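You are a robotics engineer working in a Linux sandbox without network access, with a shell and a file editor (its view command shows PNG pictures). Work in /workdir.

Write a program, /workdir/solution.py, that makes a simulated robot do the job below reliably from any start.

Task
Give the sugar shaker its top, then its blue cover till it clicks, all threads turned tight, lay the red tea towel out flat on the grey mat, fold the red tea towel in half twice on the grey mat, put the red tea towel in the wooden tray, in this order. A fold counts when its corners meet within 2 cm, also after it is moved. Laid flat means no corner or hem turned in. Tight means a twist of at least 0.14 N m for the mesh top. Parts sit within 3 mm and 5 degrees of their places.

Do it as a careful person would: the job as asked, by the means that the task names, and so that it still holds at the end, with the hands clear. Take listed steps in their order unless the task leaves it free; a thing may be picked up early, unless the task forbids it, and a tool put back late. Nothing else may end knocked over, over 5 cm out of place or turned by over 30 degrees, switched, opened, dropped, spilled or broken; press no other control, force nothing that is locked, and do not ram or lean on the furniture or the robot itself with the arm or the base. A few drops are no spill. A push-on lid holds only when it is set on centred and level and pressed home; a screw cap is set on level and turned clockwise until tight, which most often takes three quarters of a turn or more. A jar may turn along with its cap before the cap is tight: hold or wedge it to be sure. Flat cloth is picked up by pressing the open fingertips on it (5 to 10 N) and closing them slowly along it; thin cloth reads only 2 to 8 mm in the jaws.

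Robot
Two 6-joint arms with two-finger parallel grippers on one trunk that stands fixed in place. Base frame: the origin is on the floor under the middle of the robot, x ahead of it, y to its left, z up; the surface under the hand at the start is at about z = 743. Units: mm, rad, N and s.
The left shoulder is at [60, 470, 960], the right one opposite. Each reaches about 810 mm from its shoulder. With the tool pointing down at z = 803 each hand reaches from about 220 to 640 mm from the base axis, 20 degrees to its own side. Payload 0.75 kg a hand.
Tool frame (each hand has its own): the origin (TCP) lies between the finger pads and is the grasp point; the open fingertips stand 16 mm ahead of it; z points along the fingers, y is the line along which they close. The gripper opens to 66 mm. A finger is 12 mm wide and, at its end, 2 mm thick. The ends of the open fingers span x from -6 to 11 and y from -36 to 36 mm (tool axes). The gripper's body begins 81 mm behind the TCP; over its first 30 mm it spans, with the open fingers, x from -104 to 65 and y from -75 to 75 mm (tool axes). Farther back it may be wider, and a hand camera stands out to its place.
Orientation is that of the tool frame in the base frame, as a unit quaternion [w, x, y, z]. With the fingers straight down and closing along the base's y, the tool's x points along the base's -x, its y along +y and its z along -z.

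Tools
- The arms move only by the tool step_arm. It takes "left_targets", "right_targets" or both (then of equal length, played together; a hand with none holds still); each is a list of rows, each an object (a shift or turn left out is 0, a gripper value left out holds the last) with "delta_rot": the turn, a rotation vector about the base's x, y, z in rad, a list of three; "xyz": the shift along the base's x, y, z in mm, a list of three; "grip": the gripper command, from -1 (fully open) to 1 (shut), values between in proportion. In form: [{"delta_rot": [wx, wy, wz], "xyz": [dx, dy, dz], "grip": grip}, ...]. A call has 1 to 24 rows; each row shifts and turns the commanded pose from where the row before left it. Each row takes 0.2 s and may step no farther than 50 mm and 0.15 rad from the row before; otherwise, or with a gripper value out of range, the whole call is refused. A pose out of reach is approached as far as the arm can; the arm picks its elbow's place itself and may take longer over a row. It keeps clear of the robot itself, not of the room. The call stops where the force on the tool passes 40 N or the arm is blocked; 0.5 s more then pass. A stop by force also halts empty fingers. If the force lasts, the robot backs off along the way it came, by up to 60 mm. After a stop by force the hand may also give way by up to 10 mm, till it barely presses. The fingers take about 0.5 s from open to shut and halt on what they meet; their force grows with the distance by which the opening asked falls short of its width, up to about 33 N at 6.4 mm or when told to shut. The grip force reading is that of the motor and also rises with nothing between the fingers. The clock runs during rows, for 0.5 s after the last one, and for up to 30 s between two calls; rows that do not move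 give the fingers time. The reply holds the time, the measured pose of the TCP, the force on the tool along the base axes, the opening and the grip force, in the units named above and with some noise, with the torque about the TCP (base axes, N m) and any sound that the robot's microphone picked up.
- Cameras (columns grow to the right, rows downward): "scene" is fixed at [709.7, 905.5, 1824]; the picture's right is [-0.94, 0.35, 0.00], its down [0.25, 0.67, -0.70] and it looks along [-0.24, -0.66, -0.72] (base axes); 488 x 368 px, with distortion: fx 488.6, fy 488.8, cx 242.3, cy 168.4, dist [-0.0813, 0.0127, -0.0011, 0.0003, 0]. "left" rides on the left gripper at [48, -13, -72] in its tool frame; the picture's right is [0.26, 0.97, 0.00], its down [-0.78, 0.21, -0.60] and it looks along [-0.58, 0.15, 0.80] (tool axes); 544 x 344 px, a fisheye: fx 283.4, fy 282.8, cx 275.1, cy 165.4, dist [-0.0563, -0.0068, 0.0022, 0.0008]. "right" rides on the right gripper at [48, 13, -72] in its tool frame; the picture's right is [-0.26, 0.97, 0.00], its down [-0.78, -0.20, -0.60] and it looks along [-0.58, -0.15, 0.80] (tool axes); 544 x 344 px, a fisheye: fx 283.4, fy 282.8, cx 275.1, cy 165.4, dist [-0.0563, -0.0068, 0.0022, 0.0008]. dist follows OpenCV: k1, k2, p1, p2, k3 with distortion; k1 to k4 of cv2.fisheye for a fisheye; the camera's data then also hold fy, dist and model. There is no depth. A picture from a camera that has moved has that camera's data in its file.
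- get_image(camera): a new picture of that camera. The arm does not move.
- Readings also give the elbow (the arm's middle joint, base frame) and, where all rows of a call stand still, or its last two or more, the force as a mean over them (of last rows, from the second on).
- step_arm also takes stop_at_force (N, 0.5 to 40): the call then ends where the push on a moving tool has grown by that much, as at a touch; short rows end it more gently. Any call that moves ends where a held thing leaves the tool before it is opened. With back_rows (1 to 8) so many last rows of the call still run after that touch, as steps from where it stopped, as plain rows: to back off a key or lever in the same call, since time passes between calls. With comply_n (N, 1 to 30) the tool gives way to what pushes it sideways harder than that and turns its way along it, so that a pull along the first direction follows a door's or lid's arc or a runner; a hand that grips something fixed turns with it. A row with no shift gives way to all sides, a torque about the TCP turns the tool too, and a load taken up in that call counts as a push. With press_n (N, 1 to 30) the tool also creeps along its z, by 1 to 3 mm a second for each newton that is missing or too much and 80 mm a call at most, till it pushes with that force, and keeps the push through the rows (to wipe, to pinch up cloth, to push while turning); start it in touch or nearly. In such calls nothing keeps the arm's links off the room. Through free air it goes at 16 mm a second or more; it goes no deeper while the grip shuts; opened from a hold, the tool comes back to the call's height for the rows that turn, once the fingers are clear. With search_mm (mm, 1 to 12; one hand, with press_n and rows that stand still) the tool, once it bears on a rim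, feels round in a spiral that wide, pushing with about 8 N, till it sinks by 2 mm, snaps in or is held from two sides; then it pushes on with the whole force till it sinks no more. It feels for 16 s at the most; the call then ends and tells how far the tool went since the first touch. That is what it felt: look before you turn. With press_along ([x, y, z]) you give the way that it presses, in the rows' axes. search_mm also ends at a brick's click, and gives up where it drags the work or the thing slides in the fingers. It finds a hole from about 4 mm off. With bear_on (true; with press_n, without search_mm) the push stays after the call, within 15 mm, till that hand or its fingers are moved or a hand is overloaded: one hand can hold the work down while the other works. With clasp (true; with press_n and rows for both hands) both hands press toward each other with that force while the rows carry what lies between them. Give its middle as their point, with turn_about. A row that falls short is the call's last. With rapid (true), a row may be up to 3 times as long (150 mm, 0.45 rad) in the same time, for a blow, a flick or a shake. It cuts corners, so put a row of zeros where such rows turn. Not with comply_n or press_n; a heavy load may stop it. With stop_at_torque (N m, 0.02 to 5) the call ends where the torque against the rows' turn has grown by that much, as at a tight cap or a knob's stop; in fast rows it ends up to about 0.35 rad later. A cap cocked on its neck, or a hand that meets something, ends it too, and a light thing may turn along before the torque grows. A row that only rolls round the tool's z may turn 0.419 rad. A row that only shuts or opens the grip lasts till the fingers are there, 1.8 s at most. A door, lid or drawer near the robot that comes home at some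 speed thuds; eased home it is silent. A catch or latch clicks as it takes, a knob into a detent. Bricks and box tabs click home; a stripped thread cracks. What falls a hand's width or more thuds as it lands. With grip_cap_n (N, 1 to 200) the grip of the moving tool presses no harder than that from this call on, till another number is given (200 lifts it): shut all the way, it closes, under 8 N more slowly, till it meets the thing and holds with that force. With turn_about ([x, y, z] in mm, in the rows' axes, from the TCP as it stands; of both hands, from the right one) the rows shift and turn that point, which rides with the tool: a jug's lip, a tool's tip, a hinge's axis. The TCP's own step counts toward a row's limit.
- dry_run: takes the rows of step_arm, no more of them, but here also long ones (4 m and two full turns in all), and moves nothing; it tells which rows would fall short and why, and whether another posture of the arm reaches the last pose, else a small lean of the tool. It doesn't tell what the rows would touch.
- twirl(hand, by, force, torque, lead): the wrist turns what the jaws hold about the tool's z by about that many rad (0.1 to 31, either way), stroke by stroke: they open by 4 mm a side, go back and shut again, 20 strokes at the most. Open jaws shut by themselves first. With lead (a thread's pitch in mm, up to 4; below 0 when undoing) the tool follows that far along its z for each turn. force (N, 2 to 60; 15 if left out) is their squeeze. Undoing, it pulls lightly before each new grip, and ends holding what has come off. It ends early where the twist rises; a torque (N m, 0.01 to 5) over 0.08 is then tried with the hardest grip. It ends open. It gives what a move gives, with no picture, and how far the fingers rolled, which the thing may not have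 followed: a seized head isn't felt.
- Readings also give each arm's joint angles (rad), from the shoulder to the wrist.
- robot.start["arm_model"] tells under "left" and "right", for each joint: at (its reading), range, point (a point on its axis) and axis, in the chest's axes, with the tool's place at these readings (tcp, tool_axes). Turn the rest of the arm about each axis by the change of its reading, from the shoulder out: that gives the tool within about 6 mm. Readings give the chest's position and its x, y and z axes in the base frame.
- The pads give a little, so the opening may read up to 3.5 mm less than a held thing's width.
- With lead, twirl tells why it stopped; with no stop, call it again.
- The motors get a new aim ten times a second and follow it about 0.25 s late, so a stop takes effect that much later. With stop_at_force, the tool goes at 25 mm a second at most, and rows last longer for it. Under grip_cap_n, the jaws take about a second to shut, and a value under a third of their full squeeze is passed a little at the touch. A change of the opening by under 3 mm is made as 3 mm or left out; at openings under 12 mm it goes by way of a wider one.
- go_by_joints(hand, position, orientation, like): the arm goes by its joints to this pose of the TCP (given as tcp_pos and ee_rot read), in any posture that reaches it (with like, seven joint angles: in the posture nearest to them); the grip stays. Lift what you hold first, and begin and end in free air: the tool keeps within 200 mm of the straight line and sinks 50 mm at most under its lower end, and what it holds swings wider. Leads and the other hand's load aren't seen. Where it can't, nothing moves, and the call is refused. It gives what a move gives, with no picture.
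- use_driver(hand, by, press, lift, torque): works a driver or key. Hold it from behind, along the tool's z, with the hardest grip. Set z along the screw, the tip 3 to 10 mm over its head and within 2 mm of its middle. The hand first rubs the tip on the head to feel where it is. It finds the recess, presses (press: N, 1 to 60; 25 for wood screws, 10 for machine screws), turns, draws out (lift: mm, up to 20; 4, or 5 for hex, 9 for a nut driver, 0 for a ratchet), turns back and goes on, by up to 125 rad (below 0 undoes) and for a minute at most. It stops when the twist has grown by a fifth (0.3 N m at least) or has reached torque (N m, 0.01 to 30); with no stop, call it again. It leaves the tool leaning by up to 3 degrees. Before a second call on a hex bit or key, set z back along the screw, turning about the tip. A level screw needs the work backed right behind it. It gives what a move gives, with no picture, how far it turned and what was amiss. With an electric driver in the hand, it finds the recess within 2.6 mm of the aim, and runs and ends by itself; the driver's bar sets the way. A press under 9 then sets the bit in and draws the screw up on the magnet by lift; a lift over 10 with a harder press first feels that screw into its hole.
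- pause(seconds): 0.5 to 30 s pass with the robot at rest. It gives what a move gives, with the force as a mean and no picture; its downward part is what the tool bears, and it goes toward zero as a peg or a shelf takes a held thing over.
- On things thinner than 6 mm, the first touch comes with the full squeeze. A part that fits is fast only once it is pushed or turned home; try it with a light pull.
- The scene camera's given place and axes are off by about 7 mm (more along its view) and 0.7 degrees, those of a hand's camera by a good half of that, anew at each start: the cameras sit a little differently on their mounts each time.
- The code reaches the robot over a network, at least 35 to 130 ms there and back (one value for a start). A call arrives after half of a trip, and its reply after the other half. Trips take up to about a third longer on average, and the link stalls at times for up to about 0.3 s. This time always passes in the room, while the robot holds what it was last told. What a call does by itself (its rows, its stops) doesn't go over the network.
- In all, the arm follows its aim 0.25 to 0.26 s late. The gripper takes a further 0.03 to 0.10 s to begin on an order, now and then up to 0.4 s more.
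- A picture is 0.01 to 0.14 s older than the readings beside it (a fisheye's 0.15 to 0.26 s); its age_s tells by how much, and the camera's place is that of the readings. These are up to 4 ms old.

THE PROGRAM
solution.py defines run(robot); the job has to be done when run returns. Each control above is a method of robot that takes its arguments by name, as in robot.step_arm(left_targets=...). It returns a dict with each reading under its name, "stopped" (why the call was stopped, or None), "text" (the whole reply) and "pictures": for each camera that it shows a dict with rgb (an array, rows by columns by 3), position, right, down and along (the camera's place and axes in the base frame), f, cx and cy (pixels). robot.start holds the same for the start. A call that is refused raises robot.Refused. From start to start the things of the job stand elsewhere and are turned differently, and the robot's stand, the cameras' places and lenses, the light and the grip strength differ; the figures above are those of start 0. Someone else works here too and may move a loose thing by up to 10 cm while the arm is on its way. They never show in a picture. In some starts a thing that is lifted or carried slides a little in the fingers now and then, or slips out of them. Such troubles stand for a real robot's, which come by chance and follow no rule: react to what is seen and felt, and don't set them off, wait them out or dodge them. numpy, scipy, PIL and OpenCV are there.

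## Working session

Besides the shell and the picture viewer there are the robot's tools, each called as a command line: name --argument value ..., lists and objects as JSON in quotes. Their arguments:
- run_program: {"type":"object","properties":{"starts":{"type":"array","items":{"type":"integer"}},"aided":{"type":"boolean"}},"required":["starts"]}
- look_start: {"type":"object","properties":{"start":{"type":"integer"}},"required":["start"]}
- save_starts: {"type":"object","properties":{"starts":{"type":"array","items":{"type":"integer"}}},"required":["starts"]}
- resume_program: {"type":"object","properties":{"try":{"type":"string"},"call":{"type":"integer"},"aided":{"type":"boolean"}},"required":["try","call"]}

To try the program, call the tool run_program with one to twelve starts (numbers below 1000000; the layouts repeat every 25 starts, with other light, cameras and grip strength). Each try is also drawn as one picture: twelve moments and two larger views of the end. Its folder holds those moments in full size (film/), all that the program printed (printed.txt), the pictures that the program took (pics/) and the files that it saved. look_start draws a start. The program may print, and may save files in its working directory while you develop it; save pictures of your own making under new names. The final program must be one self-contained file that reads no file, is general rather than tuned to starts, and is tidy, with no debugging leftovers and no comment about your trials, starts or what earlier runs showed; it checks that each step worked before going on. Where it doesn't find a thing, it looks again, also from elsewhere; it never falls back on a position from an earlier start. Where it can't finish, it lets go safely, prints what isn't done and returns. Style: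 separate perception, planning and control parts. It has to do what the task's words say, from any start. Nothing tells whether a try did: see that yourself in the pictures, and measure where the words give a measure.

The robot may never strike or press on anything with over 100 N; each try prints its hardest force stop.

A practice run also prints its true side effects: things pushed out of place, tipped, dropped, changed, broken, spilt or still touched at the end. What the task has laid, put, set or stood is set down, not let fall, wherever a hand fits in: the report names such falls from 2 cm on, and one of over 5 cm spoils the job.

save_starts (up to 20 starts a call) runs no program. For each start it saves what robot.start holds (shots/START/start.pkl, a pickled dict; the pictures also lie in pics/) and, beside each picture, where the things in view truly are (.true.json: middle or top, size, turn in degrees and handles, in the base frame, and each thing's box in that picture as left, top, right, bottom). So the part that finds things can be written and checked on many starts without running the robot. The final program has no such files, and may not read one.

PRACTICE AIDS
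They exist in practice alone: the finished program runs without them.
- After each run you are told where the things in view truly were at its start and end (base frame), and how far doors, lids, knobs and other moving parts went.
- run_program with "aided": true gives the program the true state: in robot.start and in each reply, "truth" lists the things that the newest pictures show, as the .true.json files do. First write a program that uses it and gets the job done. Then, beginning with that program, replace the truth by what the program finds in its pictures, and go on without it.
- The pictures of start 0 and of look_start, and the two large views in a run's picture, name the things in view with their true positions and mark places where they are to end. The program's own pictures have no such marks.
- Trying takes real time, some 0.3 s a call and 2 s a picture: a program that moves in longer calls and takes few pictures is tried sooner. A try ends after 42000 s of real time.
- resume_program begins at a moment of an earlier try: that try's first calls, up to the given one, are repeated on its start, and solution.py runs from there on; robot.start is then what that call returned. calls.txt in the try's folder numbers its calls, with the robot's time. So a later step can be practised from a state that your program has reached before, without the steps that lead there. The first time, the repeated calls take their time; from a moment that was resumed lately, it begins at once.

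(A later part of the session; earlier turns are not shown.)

```bash
cd /workdir; cat > solution.py <<'E'
import numpy as np, time, pickle
from scipy.spatial.transform import Rotation as Rot
SH={'left':np.array([60,470,960.]),'right':np.array([60,-470,960.])}
def ori(az,tilt,roll=0):
    D=np.diag([-1.,1,-1])
    return Rot.from_euler('z',az).as_matrix()@Rot.from_euler('y',-tilt).as_matrix()@D@Rot.from_euler('z',roll).as_matrix()
def pose(r,h):
    q=r[h+'_ee_rot']
    return np.array(r[h+'_tcp_pos']),Rot.from_quat([q[1],q[2],q[3],q[0]]).as_matrix()
LOG=[]
def run(robot):
    r=robot.start
    print(r.keys()); print(r.get('truth'))
    print([a for a in dir(robot) if not a.startswith('_')])
    cmd={h:pose(r,h) for h in SH}
    def go(**t):
        n=1
        for h,(p,R) in t.items():
            n=max(n,int(np.ceil(np.linalg.norm(p-cmd[h][0])/40)),int(np.ceil(np.linalg.norm(Rot.from_matrix(R@cmd[h][1].T).as_rotvec())/0.14)))
        kw={}
        for h,(p,R) in t.items():
            kw[h+'_targets']=[{'xyz':list((p-cmd[h][0])/n),'delta_rot':list(Rot.from_matrix(R@cmd[h][1].T).as_rotvec()/n)}]*n
            cmd[h]=(np.array(p,float),R)
        t0=time.time()
        r=robot.step_arm(**kw)
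        print('real',time.time()-t0,'rows',n, 'pics',list(r['pictures']))
        print(r['text'])
        for h in t:
            p,R=pose(r,h); print(h,'err',p-cmd[h][0],np.degrees(Rot.from_matrix(R@cmd[h][1].T).as_rotvec()))
        return r
    def pic(c):
        t0=time.time()
        r=robot.get_image(camera=c); print('pic real',time.time()-t0,r.keys(),r['text'])
        d=dict(r); d['pictures']={k:dict(v) for k,v in r['pictures'].items()}
        LOG.append(d); return r
    go(left=(np.array([380,340,900.]),ori(-.3,0)),right=(np.array([560,-410,900.]),ori(0,.2)))
    pic('left'); pic('right')
    go(left=(np.array([440,340,860.]),ori(-.3,-.35)),right=(np.array([580,-390,860.]),ori(.1,.6)))
    pic('left'); pic('right')
    go(left=(np.array([660,270,800.]),ori(-.3,.7)),right=(np.array([670,-457,790.]),ori(0,.7)))
    pic('left'); pic('right')
    go(left=(np.array([450,200,950.]),ori(-.6,.2)),right=(np.array([560,-400,950.]),ori(0,.2)))
    go(left=(np.array([400,150,950.]),ori(-1.3,.6)),right=(np.array([400,-130,950.]),ori(1.3,.6)))
    pic('left'); pic('right'); pic('scene')
    r=robot.dry_run(left_targets=[{'xyz':[0,-200,0]}]); print(r)
    pickle.dump(LOG,open('log.pkl','wb'))
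E
```

```text
(no output)
```

run_program --starts '[0]' --aided true

```text
start 0: the program ran to its end; ended at 12 s after 15 calls; force stops 0; side effects: none; picture: runs/003_start0/film.png
truly, at the start (base frame, mm): shaker can middle [610.0, -385.0, 781.0], turned -101.0 degrees; mesh top middle [704.0, -457.0, 750.0], turned -82.0 degrees; blue cover middle [725.0, 241.0, 746.0], turned -55.0 degrees; red tea towel middle [428.0, 341.0, 762.0], its own corners [[390.0, 315.0, 742.0], [424.0, 227.0, 741.0], [496.0, 242.0, 770.0], [512.0, 443.0, 741.0]], 26% lying open; grey mat top [443.0, -60.0, 743.0], turned -90.0 degrees; linen tray top [399.0, -454.0, 745.0], turned -86.0 degrees; wooden tray middle [399.0, -454.0, 752.0], turned -86.0 degrees
truly, at the end (base frame, mm): shaker can middle [624.0, -409.0, 767.0], turned -101.0 degrees; mesh top middle [715.0, -472.0, 750.0], turned -93.0 degrees; blue cover middle [725.0, 241.0, 746.0], turned -55.0 degrees; red tea towel middle [428.0, 341.0, 762.0], its own corners [[390.0, 315.0, 742.0], [424.0, 227.0, 741.0], [496.0, 242.0, 770.0], [512.0, 443.0, 741.0]], 26% lying open; grey mat top [443.0, -60.0, 743.0], turned -90.0 degrees; linen tray top [399.0, -454.0, 745.0], turned -86.0 degrees; wooden tray middle [399.0, -454.0, 752.0], turned -86.0 degrees
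1.8 -19.5] [0.33051269 2.05553243 0.1482924 ]
real 2.911703586578369 rows 10 pics []
time_s: 11.5
left_tcp_pos: [399.4, 149.7, 942.7]
left_ee_rot: [0.214, 0.579, 0.763, -0.19]
left_wrist_force: [7.6, -4.3, -0.6]
left_moment: [0.06, 0.13, -0.13]
left_grip_width: 65.9
left_grasp_force: 0.1
left_joint angles: [0.59, 0.187, 0.0, 1.847, 0.595, 0.766, -1.073]
left_elbow: [155.1, 405.8, 1243.8]
right_tcp_pos: [397.1, -135.1, 947.8]
right_ee_rot: [0.223, -0.578, 0.762, 0.188]
right_wrist_force: [-4.0, -3.3, -1.3]
right_moment: [0.02, -0.19, -0.08]
right_grip_width: 65.9
right_grasp_force: 0.1
right_joint angles: [0.627, 0.19, 0.0, 1.826, 0.574, 0.745, -1.026]
right_elbow: [152.9, -402.0, 1242.9]
left joints allow a turn about the tool's z of: [1.92, -4.014]
right joints allow a turn about the tool's z of: [4.014, -1.92]
chest position: [0.1, 0.0, 960.1]
chest axes: [[1.0, 0.0, 0.0], [0.0, 1.0, 0.0], [0.0, 0.0, 1.0]]
left err [-0.6 -0.3 -7.3] [ 0.50988841  2.64229719 -0.6464137 ]
right err [-2.9 -5.1 -2.2] [-0.040248    1.71804296  0.38691776]
pic real 0.6469669342041016 dict_keys(['stopped', 'text', 'taken', 'truth', 'pictures']) taken
pic real 0.637721061706543 dict_keys(['stopped', 'text', 'taken', 'truth', 'pictures']) taken
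pic real 0.4159250259399414 dict_keys(['stopped', 'text', 'taken', 'truth', 'pictures']) taken
{'stopped': None, 'text': 'every row is in reach', 'every row is in reach': '', 'truth': [{'name': 'shaker can', 'centre': [624.0, -409.0, 767.0], 'size': [54.0, 54.0, 82.0], 'yaw': -101.0, 'tilt': 90, 'foot_top_z': [736.0, 798.0]}, {'name': 'mesh top', 'centre': [715.0, -472.0, 750.0], 'size': [56.0, 56.0, 21.0], 'yaw': -93.0, 'tilt': 0, 'foot_top_z': [740.0, 761.0]}, {'name': 'blue cover', 'centre': [725.0, 241.0, 746.0], 'size': [56.0, 56.0, 13.0], 'yaw': -55.0, 'tilt': 0, 'foot_top_z': [740.0, 753.0]}, {'name': 'red tea towel', 'centre': [428.0, 341.0, 762.0], 'corners': [[376.0, 246.0, 752.0], [496.0, 242.0, 770.0], [521.0, 443.0, 760.0], [427.0, 458.0, 741.0]], 'top_z': 804.0, 'own_corners': [[390.0, 315.0, 742.0], [424.0, 227.0, 741.0], [496.0, 242.0, 770.0], [512.0, 443.0, 741.0]], 'lies_open': 0.26}, {'name': 'grey mat', 'top': [443.0, -60.0, 743.0], 'size': [480.0, 350.0], 'yaw': -90.0}, {'name': 'linen tray', 'top': [399.0, -454.0, 745.0], 'size': [210.0, 270.0], 'yaw': -86.0}, {'name': 'wooden tray', 'centre': [399.0, -454.0, 752.0], 'size': [220.0, 280.0, 25.0], 'yaw': -86.0, 'tilt': 0, 'foot_top_z': [740.0, 765.0]}], 'pictures': {}}
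```

```bash
cd /workdir; ls -R runs/003_start0; cat runs/003_start0/calls.txt; cat runs/003_start0/printed.txt | cut -c1-400 | head -150
```

```text
runs/003_start0:
calls.txt
film
film.png
log.pkl
pics
printed.txt
solution.py

runs/003_start0/film:
00_0s.png
01_0s.png
02_7s.png
03_7s.png
04_7s.png
05_12s.png
06_12s.png
07_12s.png
08_12s.png
09_12s.png
10_12s.png
11_12s.png

runs/003_start0/pics:
000_left.json
000_left.png
000_right.json
000_right.png
000_scene.json
000_scene.png
002_left.json
002_left.png
003_right.json
003_right.png
005_left.json
005_left.png
006_right.json
006_right.png
009_left.json
009_left.png
010_right.json
010_right.png
013_left.json
013_left.png
015_right.json
015_right.png
016_scene.json
016_scene.png
1 2.6 s step_arm
2 2.7 s get_image
3 2.8 s get_image
4 4.0 s step_arm
5 4.1 s get_image
6 4.2 s get_image
7 6.6 s step_arm
8 6.7 s get_image
9 6.8 s get_image
10 8.8 s step_arm
11 11.5 s step_arm
12 11.6 s get_image
13 11.7 s get_image
14 11.8 s get_image
15 11.9 s dry_run
dict_keys(['stopped', 'text', 'time_s', 'left_tcp_pos', 'left_ee_rot', 'left_wrist_force', 'left_moment', 'left_grip_width', 'left_grasp_force', 'left_joint angles', 'left_elbow', 'right_tcp_pos', 'right_ee_rot', 'right_wrist_force', 'right_moment', 'right_grip_width', 'right_grasp_force', 'right_joint angles', 'right_elbow', 'chest position', 'chest axes', 'truth', 'pictures', 'arm_model'])
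[{'name': 'shaker can', 'centre': [610.0, -385.0, 781.0], 'size': [54.0, 54.0, 82.0], 'yaw': -101.0, 'tilt': 0, 'foot_top_z': [740.0, 822.0]}, {'name': 'mesh top', 'centre': [704.0, -457.0, 750.0], 'size': [56.0, 56.0, 21.0], 'yaw': -82.0, 'tilt': 0, 'foot_top_z': [740.0, 761.0]}, {'name': 'blue cover', 'centre': [725.0, 241.0, 746.0], 'size': [56.0, 56.0, 13.0], 'yaw': -55.0, 'tilt': 0, 'foot_top
['Refused', 'start']
real 2.6670641899108887 rows 10 pics []
time_s: 2.6
left_tcp_pos: [377.6, 337.6, 899.4]
left_ee_rot: [-0.01, 0.151, 0.988, -0.006]
left_wrist_force: [6.2, -2.8, 0.4]
left_moment: [0.09, 0.18, -0.03]
left_grip_width: 65.9
left_grasp_force: 0.2
left_joint angles: [0.386, 0.101, 0.0, 2.005, 0.019, 1.052, 0.07]
left_elbow: [143.1, 435.9, 1251.9]
right_tcp_pos: [552.0, -409.1, 902.0]
right_ee_rot: [0.094, -0.002, 0.996, 0.006]
right_wrist_force: [-8.3, -1.2, -0.9]
right_moment: [-0.09, 0.2, -0.01]
right_grip_width: 65.9
right_grasp_force: 0.0
right_joint angles: [0.127, 0.429, 0.0, 1.515, -0.014, 1.011, 0.131]
right_elbow: [237.9, -446.9, 1208.0]
left joints allow a turn about the tool's z of: [3.142, -2.967]
right joints allow a turn about the tool's z of: [2.793, -3.142]
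chest position: [0.0, -0.1, 960.0]
chest axes: [[1.0, 0.0, 0.0], [0.0, 1.0, 0.0], [0.0, 0.0, 1.0]]
left err [-2.4 -2.4 -0.6] [-0.50883106  1.23639114 -0.19026317]
right err [-8.   0.9  2. ] [0.66094786 0.67622011 0.29655002]
pic real 0.7565398216247559 dict_keys(['stopped', 'text', 'taken', 'truth', 'pictures']) taken
pic real 0.9155266284942627 dict_keys(['stopped', 'text', 'taken', 'truth', 'pictures']) taken
real 1.3879022598266602 rows 3 pics []
time_s: 4.0
left_tcp_pos: [434.6, 338.0, 867.3]
left_ee_rot: [-0.169, 0.148, 0.974, 0.017]
left_wrist_force: [-7.7, 2.1, 0.0]
left_moment: [-0.03, -0.14, 0.04]
left_grip_width: 65.9
left_grasp_force: 0.0
left_joint angles: [0.326, 0.506, 0.0, 1.543, 0.026, 1.433, 0.017]
left_elbow: [246.9, 407.0, 1194.1]
right_tcp_pos: [575.8, -392.6, 851.3]
right_ee_rot: [0.281, -0.045, 0.958, 0.022]
right_wrist_force: [7.1, -0.2, -1.5]
right_moment: [0.02, 0.09, -0.09]
right_grip_width: 65.9
right_grasp_force: 0.1
right_joint angles: [0.155, 0.433, 0.0, 1.815, -0.049, 0.325, 0.101]
right_elbow: [238.0, -441.9, 1206.9]
left joints allow a turn about the tool's z of: [2.967, -2.967]
right joints allow a turn about the tool's z of: [2.967, -3.142]
chest position: [0.0, -0.1, 960.0]
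chest axes: [[1.0, 0.0, 0.0], [0.0, 1.0, 0.0], [0.0, 0.0, 1.0]]
left err [-5.4 -2.   7.3] [-1.07735668 -0.20379967  0.07990843]
right err [-4.2 -2.6 -8.7] [ 0.79981531  1.72262292 -0.05298092]
pic real 0.6149420738220215 dict_keys(['stopped', 'text', 'taken', 'truth', 'pictures']) taken
pic real 0.7300775051116943 dict_keys(['stopped', 'text', 'taken', 'truth', 'pictures']) taken
real 2.8990659713745117 rows 8 pics []
time_s: 6.6
left_tcp_pos: [653.5, 272.2, 799.1]
left_ee_rot: [0.331, 0.144, 0.931, -0.06]
left_wrist_force: [-8.3, 2.7, 3.6]
left_moment: [0.04, 0.23, -0.01]
left_grip_width: 65.9
left_grasp_force: 0.1
left_joint angles: [0.319, 0.791, 0.0, 1.401, 0.04, 0.264, -0.026]
left_elbow: [302.0, 390.1, 1128.2]
right_tcp_pos: [680.1, -448.2, 836.2]
right_ee_rot: [0.382, 0.007, 0.924, 0.019]
right_wrist_force: [-14.2, 3.3, 24.3]
right_moment: [0.78, 0.01, 0.24]
right_grip_width: 65.9
right_grasp_force: 0.1
right_joint angles: [0.033, 0.688, 0.0, 1.511, 0.031, 0.157, 0.021]
right_elbow: [296.0, -462.0, 1154.1]
left joints allow a turn about the tool's z of: [2.967, -3.142]
right joints allow a turn about the tool's z of: [3.142, -3.142]
chest position: [-0.7, 0.4, 959.9]
chest axes: [[1.0, 0.0, 0.0007], [0.0, 1.0, -0.0004], [-0.0007, 0.0004, 1.0]]
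left err [-6.5  2.2 -0.9] [-0.64902067  1.06034639 -0.73779978]
right err [10.1  8.8 46.2] [ 2.32100574 -4.81464747 -0.00694073]
pic real 0.7399933338165283 dict_keys(['stopped', 'text', 'taken', 'truth', 'pictures']) taken
pic real 0.6204113960266113 dict_keys(['stopped', 'text', 'taken', 'truth', 'pictures']) taken
real 3.162100315093994 rows 7 pics []
time_s: 8.8
left_tcp_pos: [449.7, 205.0, 935.2]
left_ee_rot: [0.077, 0.294, 0.952, -0.033]
left_wrist_force: [0.0, 0.6, -4.1]
left_moment: [-0.05, -0.18, -0.03]
left_grip_width: 65.9
left_grasp_force: 0.0
left_joint angles: [0.588, 0.328, 0.0, 1.557, 0.021, 1.091, -0.021]
left_elbow: [187.0, 385.3, 1225.2]
right_tcp_pos: [554.5, -401.8, 930.5]
right_ee_rot: [0.082, -0.001, 0.997, 0.003]
right_wrist_force: [-0.1, 0.1, -4.2]
right_moment: [-0.03, -0.15, 0.01]
right_grip_width: 65.9
right_grasp_force: 0.0
right_joint angles: [0.143, 0.426, 0.0, 1.419, -0.017, 1.134, 0.147]
right_elbow: [236.2, -444.9, 1208.9]
left joints allow a turn about the tool's z of: [2.967, -2.967]
right joints allow a turn about the tool's z of: [2.793, -3.142]
chest position: [0.1, 0.0, 960.1]
chest axes: [[1.0, 0.0, 0.0], [0.0, 1.0, 0.0], [0.0, 0.0, 1.0]]
left err [ -0.3   5.  -14.8] [ 0.24260896  2.13553882 -0.04718174]
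right err [ -5.5  -1.8 -19.5] [0.33051269 2.05553243 0.1482924 ]
real 2.911703586578369 rows 10 pics []
time_s: 11.5
left_tcp_pos: [399.4, 149.7, 942.7]
left_ee_rot: [0.214, 0.579, 0.763, -0.19]
left_wrist_force: [7.6, -4.3, -0.6]
left_moment: [0.06, 0.13, -0.13]
left_grip_width: 65.9
left_grasp_force: 0.1
left_joint angles: [0.59, 0.187, 0.0, 1.847, 0.595, 0.766, -1.073]
left_elbow: [155.1, 405.8, 1243.8]
right_tcp_pos: [397.1, -135.1, 947.8]
right_ee_rot: [0.223, -0.578, 0.762, 0.188]
right_wrist_force: [-4.0, -3.3, -1.3]
right_moment: [0.02, -0.19, -0.08]
right_grip_width: 65.9
right_grasp_force: 0.1
right_joint angles: [0.627, 0.19, 0.0, 1.826, 0.574, 0.745, -1.026]
right_elbow: [152.9, -402.0, 1242.9]
left joints allow a turn about the tool's z of: [1.92, -4.014]
right joints allow a turn about the tool's z of: [4.014, -1.92]
chest position: [0.1, 0.0, 960.1]
chest axes: [[1.0, 0.0, 0.0], [0.0, 1.0, 0.0], [0.0, 0.0, 1.0]]
left err [-0.6 -0.3 -7.3] [ 0.50988841  2.64229719 -0.6464137 ]
right err [-2.9 -5.1 -2.2] [-0.040248    1.71804296  0.38691776]
pic real 0.6469669342041016 dict_keys(['stopped', 'text', 'taken', 'truth', 'pictures']) taken
pic real 0.637721061706543 dict_keys(['stopped', 'text', 'taken', 'truth', 'pictures']) taken
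pic real 0.4159250259399414 dict_keys(['stopped', 'text', 'taken', 'truth', 'pictures']) taken
{'stopped': None, 'text': 'every row is in reach', 'every row is in reach': '', 'truth': [{'name': 'shaker can', 'centre': [624.0, -409.0, 767.0], 'size': [54.0, 54.0, 82.0], 'yaw': -101.0, 'tilt': 90, 'foot_top_z': [736.0, 798.0]}, {'name': 'mesh top', 'centre': [715.0, -472.0, 750.0], 'size': [56.0, 56.0, 21.0], 'yaw': -93.0, 'tilt': 0, 'foot_top_z': [740.0, 761.0]}, {'name': 'blue cover', 'cent
```

View /workdir/runs/003_start0/film.png

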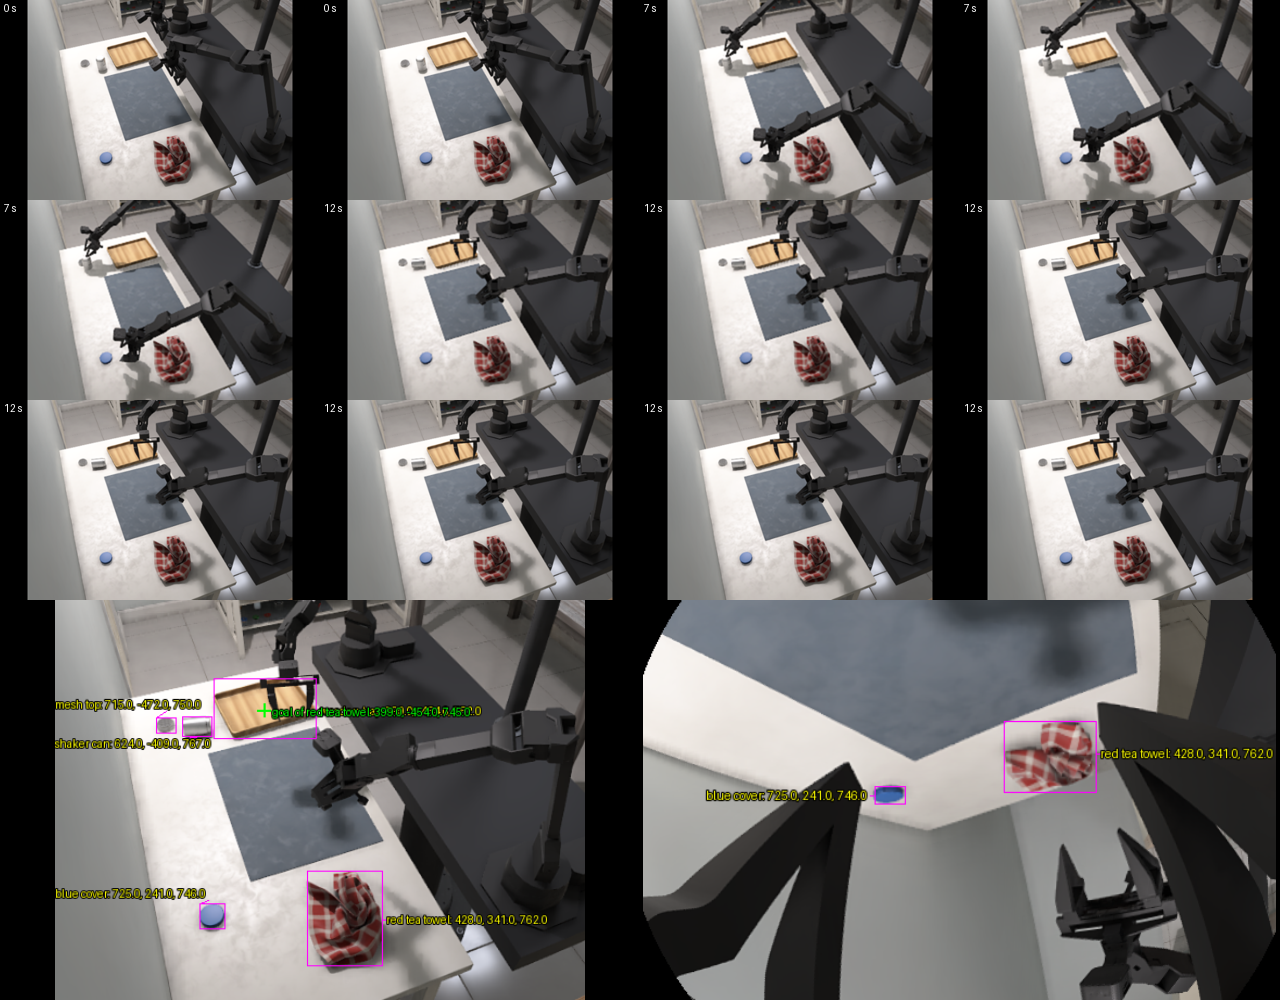

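```bash
cd /workdir; cat > dev/mont.py <<'E'
import sys,cv2,numpy as np,os
def mont(files,out,cols=3,scale=1.0):
    ims=[cv2.imread(f) if isinstance(f,str) else f for f in files]
    ims=[cv2.resize(i,None,fx=scale,fy=scale,interpolation=cv2.INTER_CUBIC if scale>1 else cv2.INTER_AREA) for i in ims]
    H=max(i.shape[0] for i in ims);W=max(i.shape[1] for i in ims)
    rows=(len(ims)+cols-1)//cols
    M=np.zeros((rows*H,cols*W,3),np.uint8)
    for k,(i,f) in enumerate(zip(ims,files)):
        r,c=divmod(k,cols); M[r*H:r*H+i.shape[0],c*W:c*W+i.shape[1]]=i
        if isinstance(f,str): cv2.putText(M,os.path.basename(f)[:-4],(c*W+4,r*H+14),0,0.5,(0,255,255),1)
    cv2.imwrite(out,M)
if __name__=='__main__':
    mont(sys.argv[4:],sys.argv[1],int(sys.argv[2]),float(sys.argv[3]))
E
P=runs/003_start0/pics; python3 dev/mont.py view/a.png 2 1.6 $P/002_left.png $P/003_right.png $P/005_left.png $P/006_right.png $P/009_left.png $P/013_left.png
```

```text
(no output)
```

View /workdir/view/a.png

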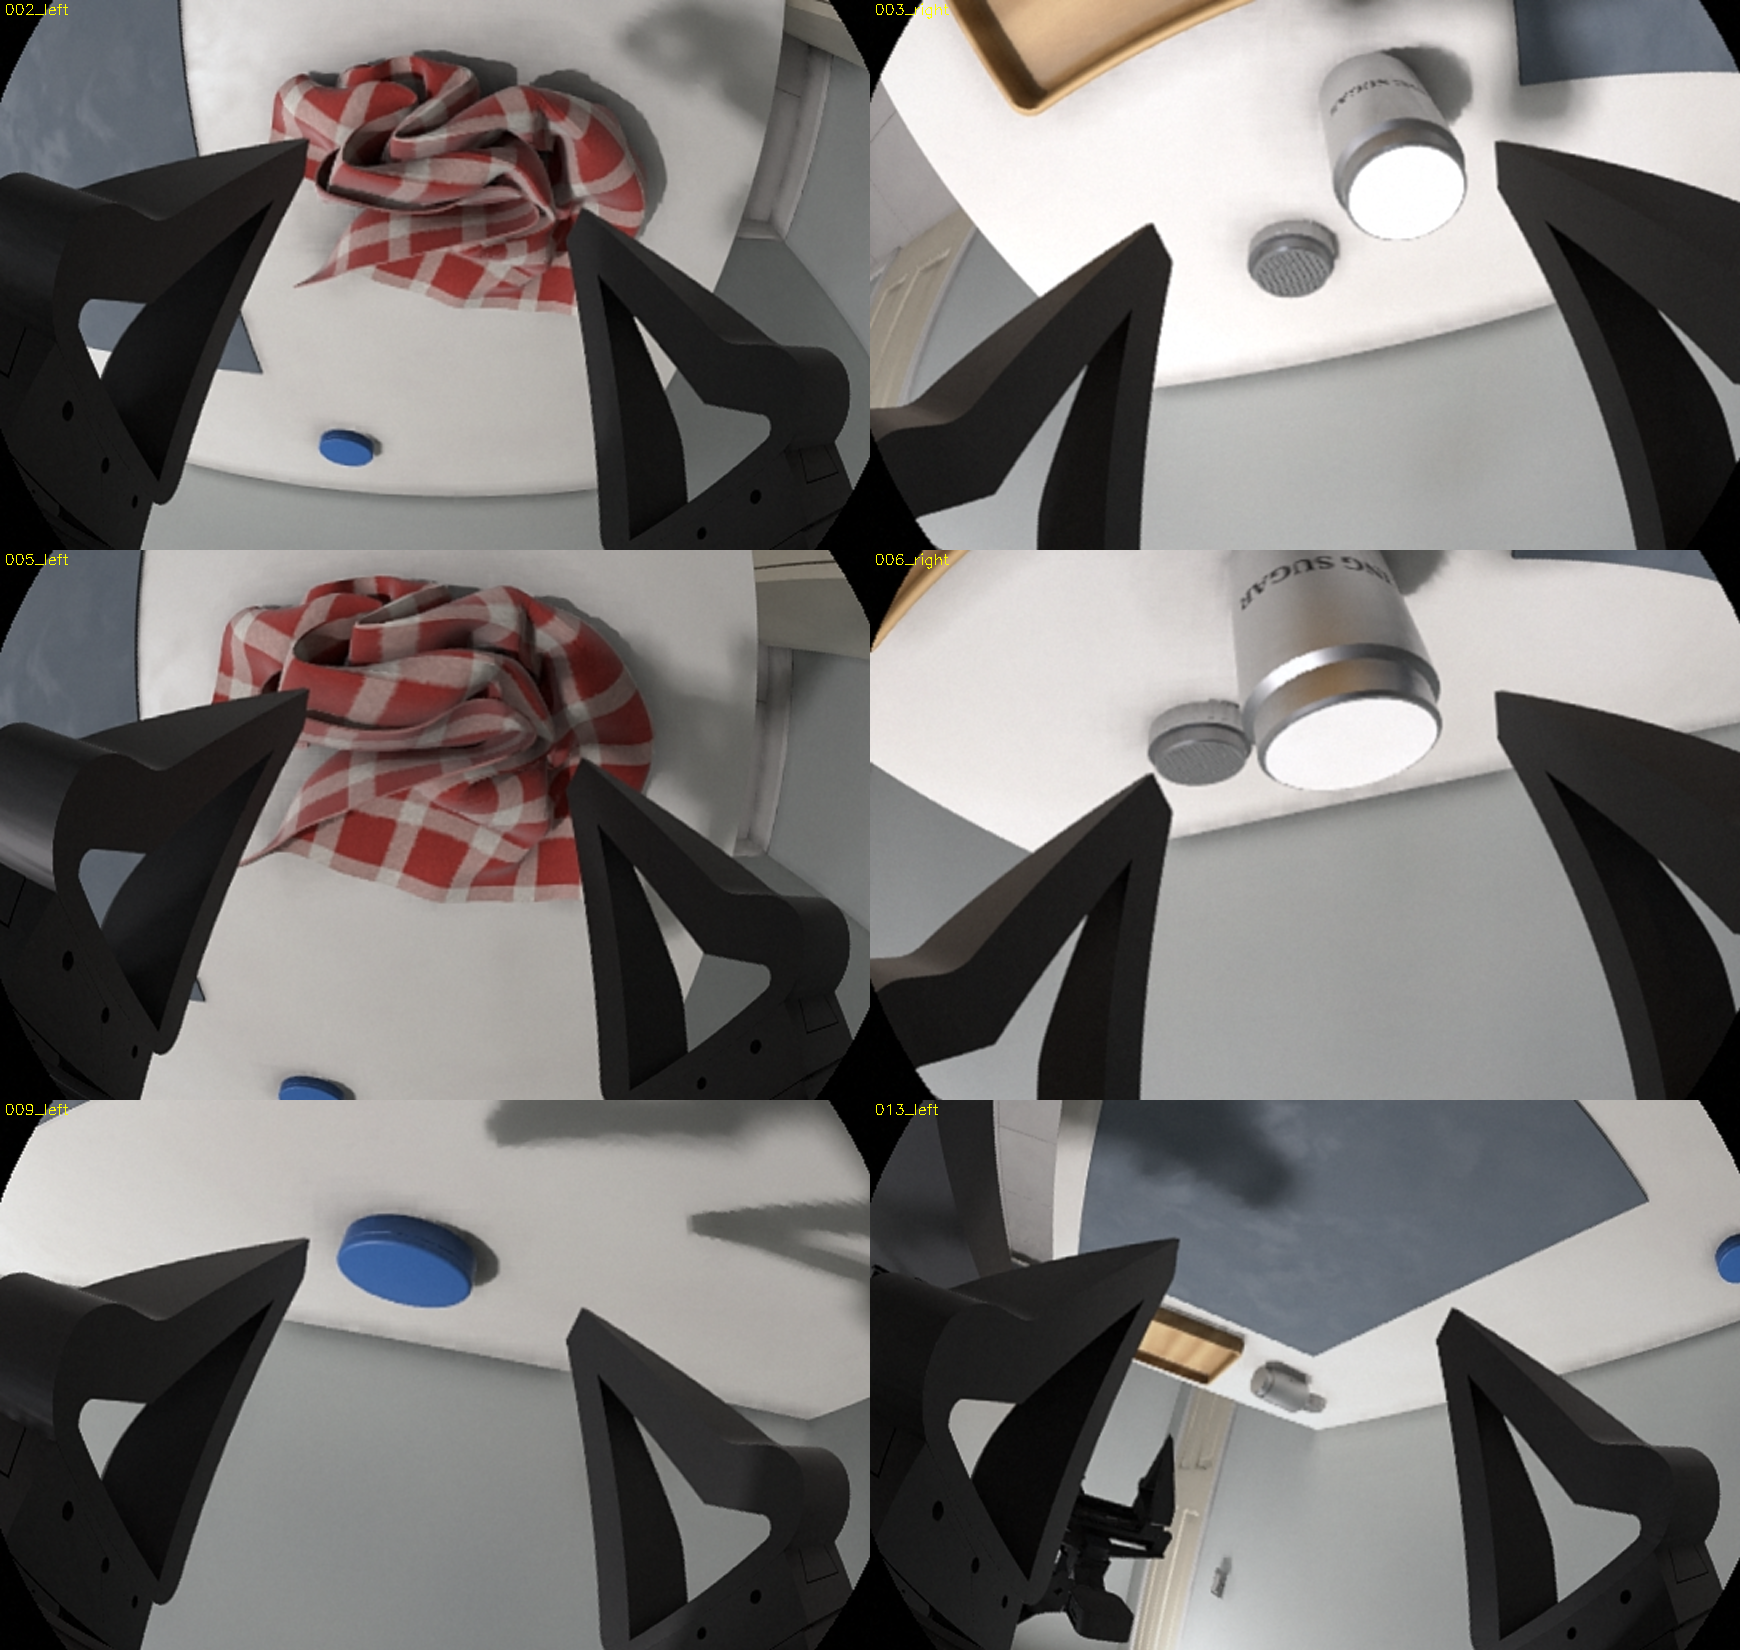

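```bash
cd /workdir; cat > dev/base.py <<'E'
import numpy as np, time, pickle, cv2
from scipy.spatial.transform import Rotation as Rot
np.set_printoptions(precision=2,suppress=True,linewidth=200)
HANDS=('left','right')
SH={'left':np.array([60,470,960.]),'right':np.array([60,-470,960.])}
def rv(v): return Rot.from_rotvec(v).as_matrix()
def lg(R): return Rot.from_matrix(R).as_rotvec()
def ori(az,tilt,roll=0):
    return rv([0,0,az])@rv([0,-tilt,0])@np.diag([-1.,1,-1])@rv([0,0,roll])
def pose(r,h):
    q=r[h+'_ee_rot']
    return np.array(r[h+'_tcp_pos']),Rot.from_quat([q[1],q[2],q[3],q[0]]).as_matrix()
J6=[0,1,3,4,5,6]
class Kin:
    def __init__(s,start,h):
        m=start['arm_model'][h]; c=np.array(start['chest position'])
        c=np.array([0,0,960.])
        s.at=np.array(m['at'])[J6]; s.pt=np.array(m['point'])[J6]+c; s.ax=np.array(m['axis'])[J6]
        s.ax/=np.linalg.norm(s.ax,axis=1)[:,None]
        s.p0=np.array(m['tcp'])+c; s.R0=Rot.from_matrix(np.array(m['tool_axes']).T).as_matrix(); s.rng=np.array(m['range'])[J6]
    def fk(s,q,full=False):
        R=np.eye(3);t=np.zeros(3);A=[];P=[]
        for i in range(6):
            A.append(R@s.ax[i]);P.append(R@s.pt[i]+t)
            Ri=rv(s.ax[i]*(q[i]-s.at[i])); t=t+R@(s.pt[i]-Ri@s.pt[i]); R=R@Ri
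        p=R@s.p0+t
        if full: return p,R@s.R0,np.array(A),np.array(P)
        return p,R@s.R0
    def ik(s,p,R,q):
        q=np.array(q,float)
        for _ in range(60):
            pp,RR,A,P=s.fk(q,True)
            e=np.r_[p-pp,200*lg(R@RR.T)]
            if np.linalg.norm(e)<0.02: return q
            J=np.vstack([np.cross(A,pp-P).T,200*A.T])
            d=np.linalg.solve(J.T@J+4*np.eye(6),J.T@e)
            q=np.clip(q+d*min(1,0.4/np.abs(d).max()),s.rng[:,0],s.rng[:,1])
        return None
def plain(r):
    d=dict(r); d['pictures']={k:dict(v) for k,v in r.get('pictures',{}).items()}; return d
class Dev:
    def __init__(s,robot):
        s.robot=robot; s.r=robot.start; s.cmd={h:pose(s.r,h) for h in HANDS}; s.log=[('start',plain(s.r),dict(s.cmd))]
        s.kin={h:Kin(s.r,h) for h in HANDS}; s.truth=s.r.get('truth')
    def q(s,h): return np.array(s.r[h+'_joint angles'])[J6]
    def step(s,**kw):
        r=s.robot.step_arm(**kw); s.r=r
        for h in HANDS:
            for row in kw.get(h+'_targets',[]):
                p,R=s.cmd[h]; s.cmd[h]=(p+np.array(row.get('xyz',[0,0,0])),rv(row.get('delta_rot',[0,0,0]))@R)
        s.log.append(('step',plain(r),dict(s.cmd),kw))
        if r['stopped']: print('STOPPED',r['stopped'])
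        return r
    def go(s,speed=40,kw={},grip=None,**t):
        n=1
        for h,(p,R) in t.items():
            n=max(n,int(np.ceil(np.linalg.norm(p-s.cmd[h][0])/speed)),int(np.ceil(np.linalg.norm(lg(R@s.cmd[h][1].T))/(0.14*min(1,speed/20)))))
        rows={h+'_targets':{'xyz':list((p-s.cmd[h][0])/n),'delta_rot':list(lg(R@s.cmd[h][1].T)/n),**({} if grip is None else {'grip':grip})} for h,(p,R) in t.items()}
        while n>0:
            r=s.step(**{k:[v]*min(n,24) for k,v in rows.items()},**kw); n-=24
            if r['stopped']: break
        return r
    def pic(s,c,tag=''):
        r=s.robot.get_image(camera=c); s.log.append(('pic',plain(r),dict(s.cmd),c,plain(s.r),tag)); s.truth=r.get('truth'); return r['pictures'][c]
    def thing(s,n): return [t for t in s.truth if t['name']==n][0]
    def save(s): pickle.dump(s.log,open('log.pkl','wb'))
E
cat > dev/e1.py <<'E'
def run(robot):
    d=Dev(robot); rng=np.random.default_rng(1)
    mat=np.array(d.thing('grey mat')['top'])
    park={'left':(np.array([330,690,1020.]),ori(.3,0)),'right':(np.array([330,-690,1020.]),ori(-.3,0))}
    d.go(**park); d.pic('scene')
    for h in HANDS:
        k=0
        while k<22:
            p=np.r_[mat[:2]+rng.uniform([-200,-260],[150,260]),rng.uniform(840,1080)]
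            look=np.r_[mat[:2]+rng.uniform(-40,40,2),743]
            v=look-p; az=np.arctan2(v[1],v[0]); el=np.arctan2(np.hypot(*v[:2]),-v[2])
            R=ori(az,el-0.55+rng.uniform(-.15,.15),rng.uniform(-.3,.3))
            if np.linalg.norm(v)<260: continue
            q=d.q(h); ok=True
            p0,R0=d.cmd[h]
            for f in np.linspace(0,1,10):
                q=d.kin[h].ik(p0+(p-p0)*f,rv(lg(R@R0.T)*f)@R0,q)
                if q is None or q[4]<0.25 or q[2]<0.6 or q[2]>2.6 or abs(q[5])>2.8 or abs(q[3])>2: ok=False;break
            if not ok: continue
            k+=1
            d.go(**{h:(p,R)}); d.pic(h)
            if k%4==0:
                for j in range(4):
                    p=p+rng.uniform(-12,12,3); d.go(speed=8,**{h:(p,R)}); d.pic(h)
        d.go(**{h:(np.array([400,0,1020.]),ori(-.5 if h=='left' else .5,0))})
        d.go(**{h:park[h]})
    d.save()
E
cat dev/base.py dev/e1.py > solution.py
```

```text
(no output)
```

run_program --starts '[0,1,2]' --aided true

```text
start 0: the program ran to its end; ended at 148 s after 174 calls; force stops 0; side effects: none; picture: runs/004_start0/film.png
truly, at the start (base frame, mm): shaker can middle [610.0, -385.0, 781.0], turned -101.0 degrees; mesh top middle [704.0, -457.0, 750.0], turned -82.0 degrees; blue cover middle [725.0, 241.0, 746.0], turned -55.0 degrees; red tea towel middle [428.0, 341.0, 762.0], its own corners [[390.0, 315.0, 742.0], [424.0, 227.0, 741.0], [496.0, 242.0, 770.0], [512.0, 443.0, 741.0]], 26% lying open; grey mat top [443.0, -60.0, 743.0], turned -90.0 degrees; linen tray top [399.0, -454.0, 745.0], turned -86.0 degrees; wooden tray middle [399.0, -454.0, 752.0], turned -86.0 degrees
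truly, at the end (base frame, mm): shaker can middle [610.0, -385.0, 781.0], turned -101.0 degrees; mesh top middle [704.0, -457.0, 750.0], turned -82.0 degrees; blue cover middle [725.0, 241.0, 746.0], turned -55.0 degrees; red tea towel middle [428.0, 341.0, 762.0], its own corners [[390.0, 315.0, 742.0], [424.0, 227.0, 741.0], [496.0, 242.0, 770.0], [512.0, 443.0, 741.0]], 26% lying open; grey mat top [443.0, -60.0, 743.0], turned -90.0 degrees; linen tray top [399.0, -454.0, 745.0], turned -86.0 degrees; wooden tray middle [399.0, -454.0, 752.0], turned -86.0 degrees

start 1: the program ran to its end; ended at 145 s after 174 calls; force stops 0; side effects: none; picture: runs/004_start1/film.png
truly, at the start (base frame, mm): shaker can middle [684.0, -273.0, 781.0], turned -67.0 degrees; mesh top middle [651.0, -395.0, 750.0], turned -125.0 degrees; blue cover middle [712.0, 243.0, 746.0], turned -71.0 degrees; red tea towel middle [428.0, 441.0, 762.0], its own corners [[390.0, 416.0, 742.0], [424.0, 328.0, 741.0], [496.0, 342.0, 770.0], [512.0, 543.0, 741.0]], 26% lying open; grey mat top [443.0, 40.0, 743.0], turned -90.0 degrees; linen tray top [411.0, -356.0, 745.0], turned -89.0 degrees; tea towel middle [68.0, 1048.0, 913.0], its own corners [[-46.0, 881.0, 911.0], [-41.0, 883.0, 913.0], [-43.0, 890.0, 914.0], [-42.0, 894.0, 916.0]], 26% lying open; wooden tray middle [411.0, -356.0, 752.0], turned -89.0 degrees
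truly, at the end (base frame, mm): shaker can middle [684.0, -273.0, 781.0], turned -67.0 degrees; mesh top middle [651.0, -395.0, 750.0], turned -125.0 degrees; blue cover middle [712.0, 243.0, 746.0], turned -71.0 degrees; red tea towel middle [428.0, 441.0, 762.0], its own corners [[390.0, 416.0, 742.0], [424.0, 328.0, 741.0], [496.0, 342.0, 770.0], [512.0, 543.0, 741.0]], 26% lying open; grey mat top [443.0, 40.0, 743.0], turned -90.0 degrees; linen tray top [411.0, -356.0, 745.0], turned -89.0 degrees; tea towel middle [68.0, 1048.0, 913.0], its own corners [[-46.0, 881.0, 911.0], [-41.0, 883.0, 913.0], [-43.0, 890.0, 914.0], [-42.0, 894.0, 916.0]], 26% lying open

start 2: the program ran to its end; ended at 144 s after 174 calls; force stops 0; side effects: none; picture: runs/004_start2/film.png
truly, at the start (base frame, mm): shaker can middle [715.0, -313.0, 781.0], turned -80.0 degrees; mesh top middle [632.0, -450.0, 750.0], turned -73.0 degrees; blue cover middle [704.0, 202.0, 746.0], turned -128.0 degrees; red tea towel middle [428.0, 341.0, 762.0], its own corners [[390.0, 315.0, 742.0], [424.0, 227.0, 741.0], [496.0, 242.0, 770.0], [512.0, 443.0, 741.0]], 26% lying open; grey mat top [443.0, -60.0, 743.0], turned -90.0 degrees; linen tray top [414.0, -475.0, 745.0], turned -89.0 degrees; wooden tray middle [414.0, -475.0, 752.0], turned -89.0 degrees; tea towel middle [68.0, 948.0, 913.0], its own corners [[-46.0, 781.0, 911.0], [-41.0, 783.0, 913.0], [-42.0, 790.0, 914.0], [-42.0, 794.0, 916.0]], 26% lying open
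truly, at the end (base frame, mm): shaker can middle [715.0, -313.0, 781.0], turned -80.0 degrees; mesh top middle [632.0, -450.0, 750.0], turned -73.0 degrees; blue cover middle [704.0, 202.0, 746.0], turned -128.0 degrees; red tea towel middle [428.0, 341.0, 762.0], its own corners [[390.0, 315.0, 742.0], [424.0, 227.0, 741.0], [496.0, 242.0, 770.0], [512.0, 443.0, 741.0]], 26% lying open; grey mat top [443.0, -60.0, 743.0], turned -90.0 degrees; linen tray top [414.0, -475.0, 745.0], turned -89.0 degrees; tea towel middle [68.0, 948.0, 913.0], its own corners [[-46.0, 781.0, 911.0], [-41.0, 783.0, 913.0], [-42.0, 790.0, 914.0], [-42.0, 794.0, 916.0]], 26% lying open; wooden tray middle [414.0, -475.0, 752.0], turned -89.0 degrees
```

```bash
cd /workdir; ls runs; ls -la --time-style=full-iso runs/*/log.pkl
```

```text
003_start0
004_start0
004_start1
004_start2
-rw-r--r-- 1 agent agent  5045250 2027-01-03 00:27:32.696525683 +0000 runs/003_start0/log.pkl
-rw-r--r-- 1 agent agent 49850782 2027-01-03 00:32:34.108114815 +0000 runs/004_start0/log.pkl
-rw-r--r-- 1 agent agent 49868256 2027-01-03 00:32:35.956114903 +0000 runs/004_start1/log.pkl
-rw-r--r-- 1 agent agent 49867865 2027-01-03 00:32:35.612114887 +0000 runs/004_start2/log.pkl
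```

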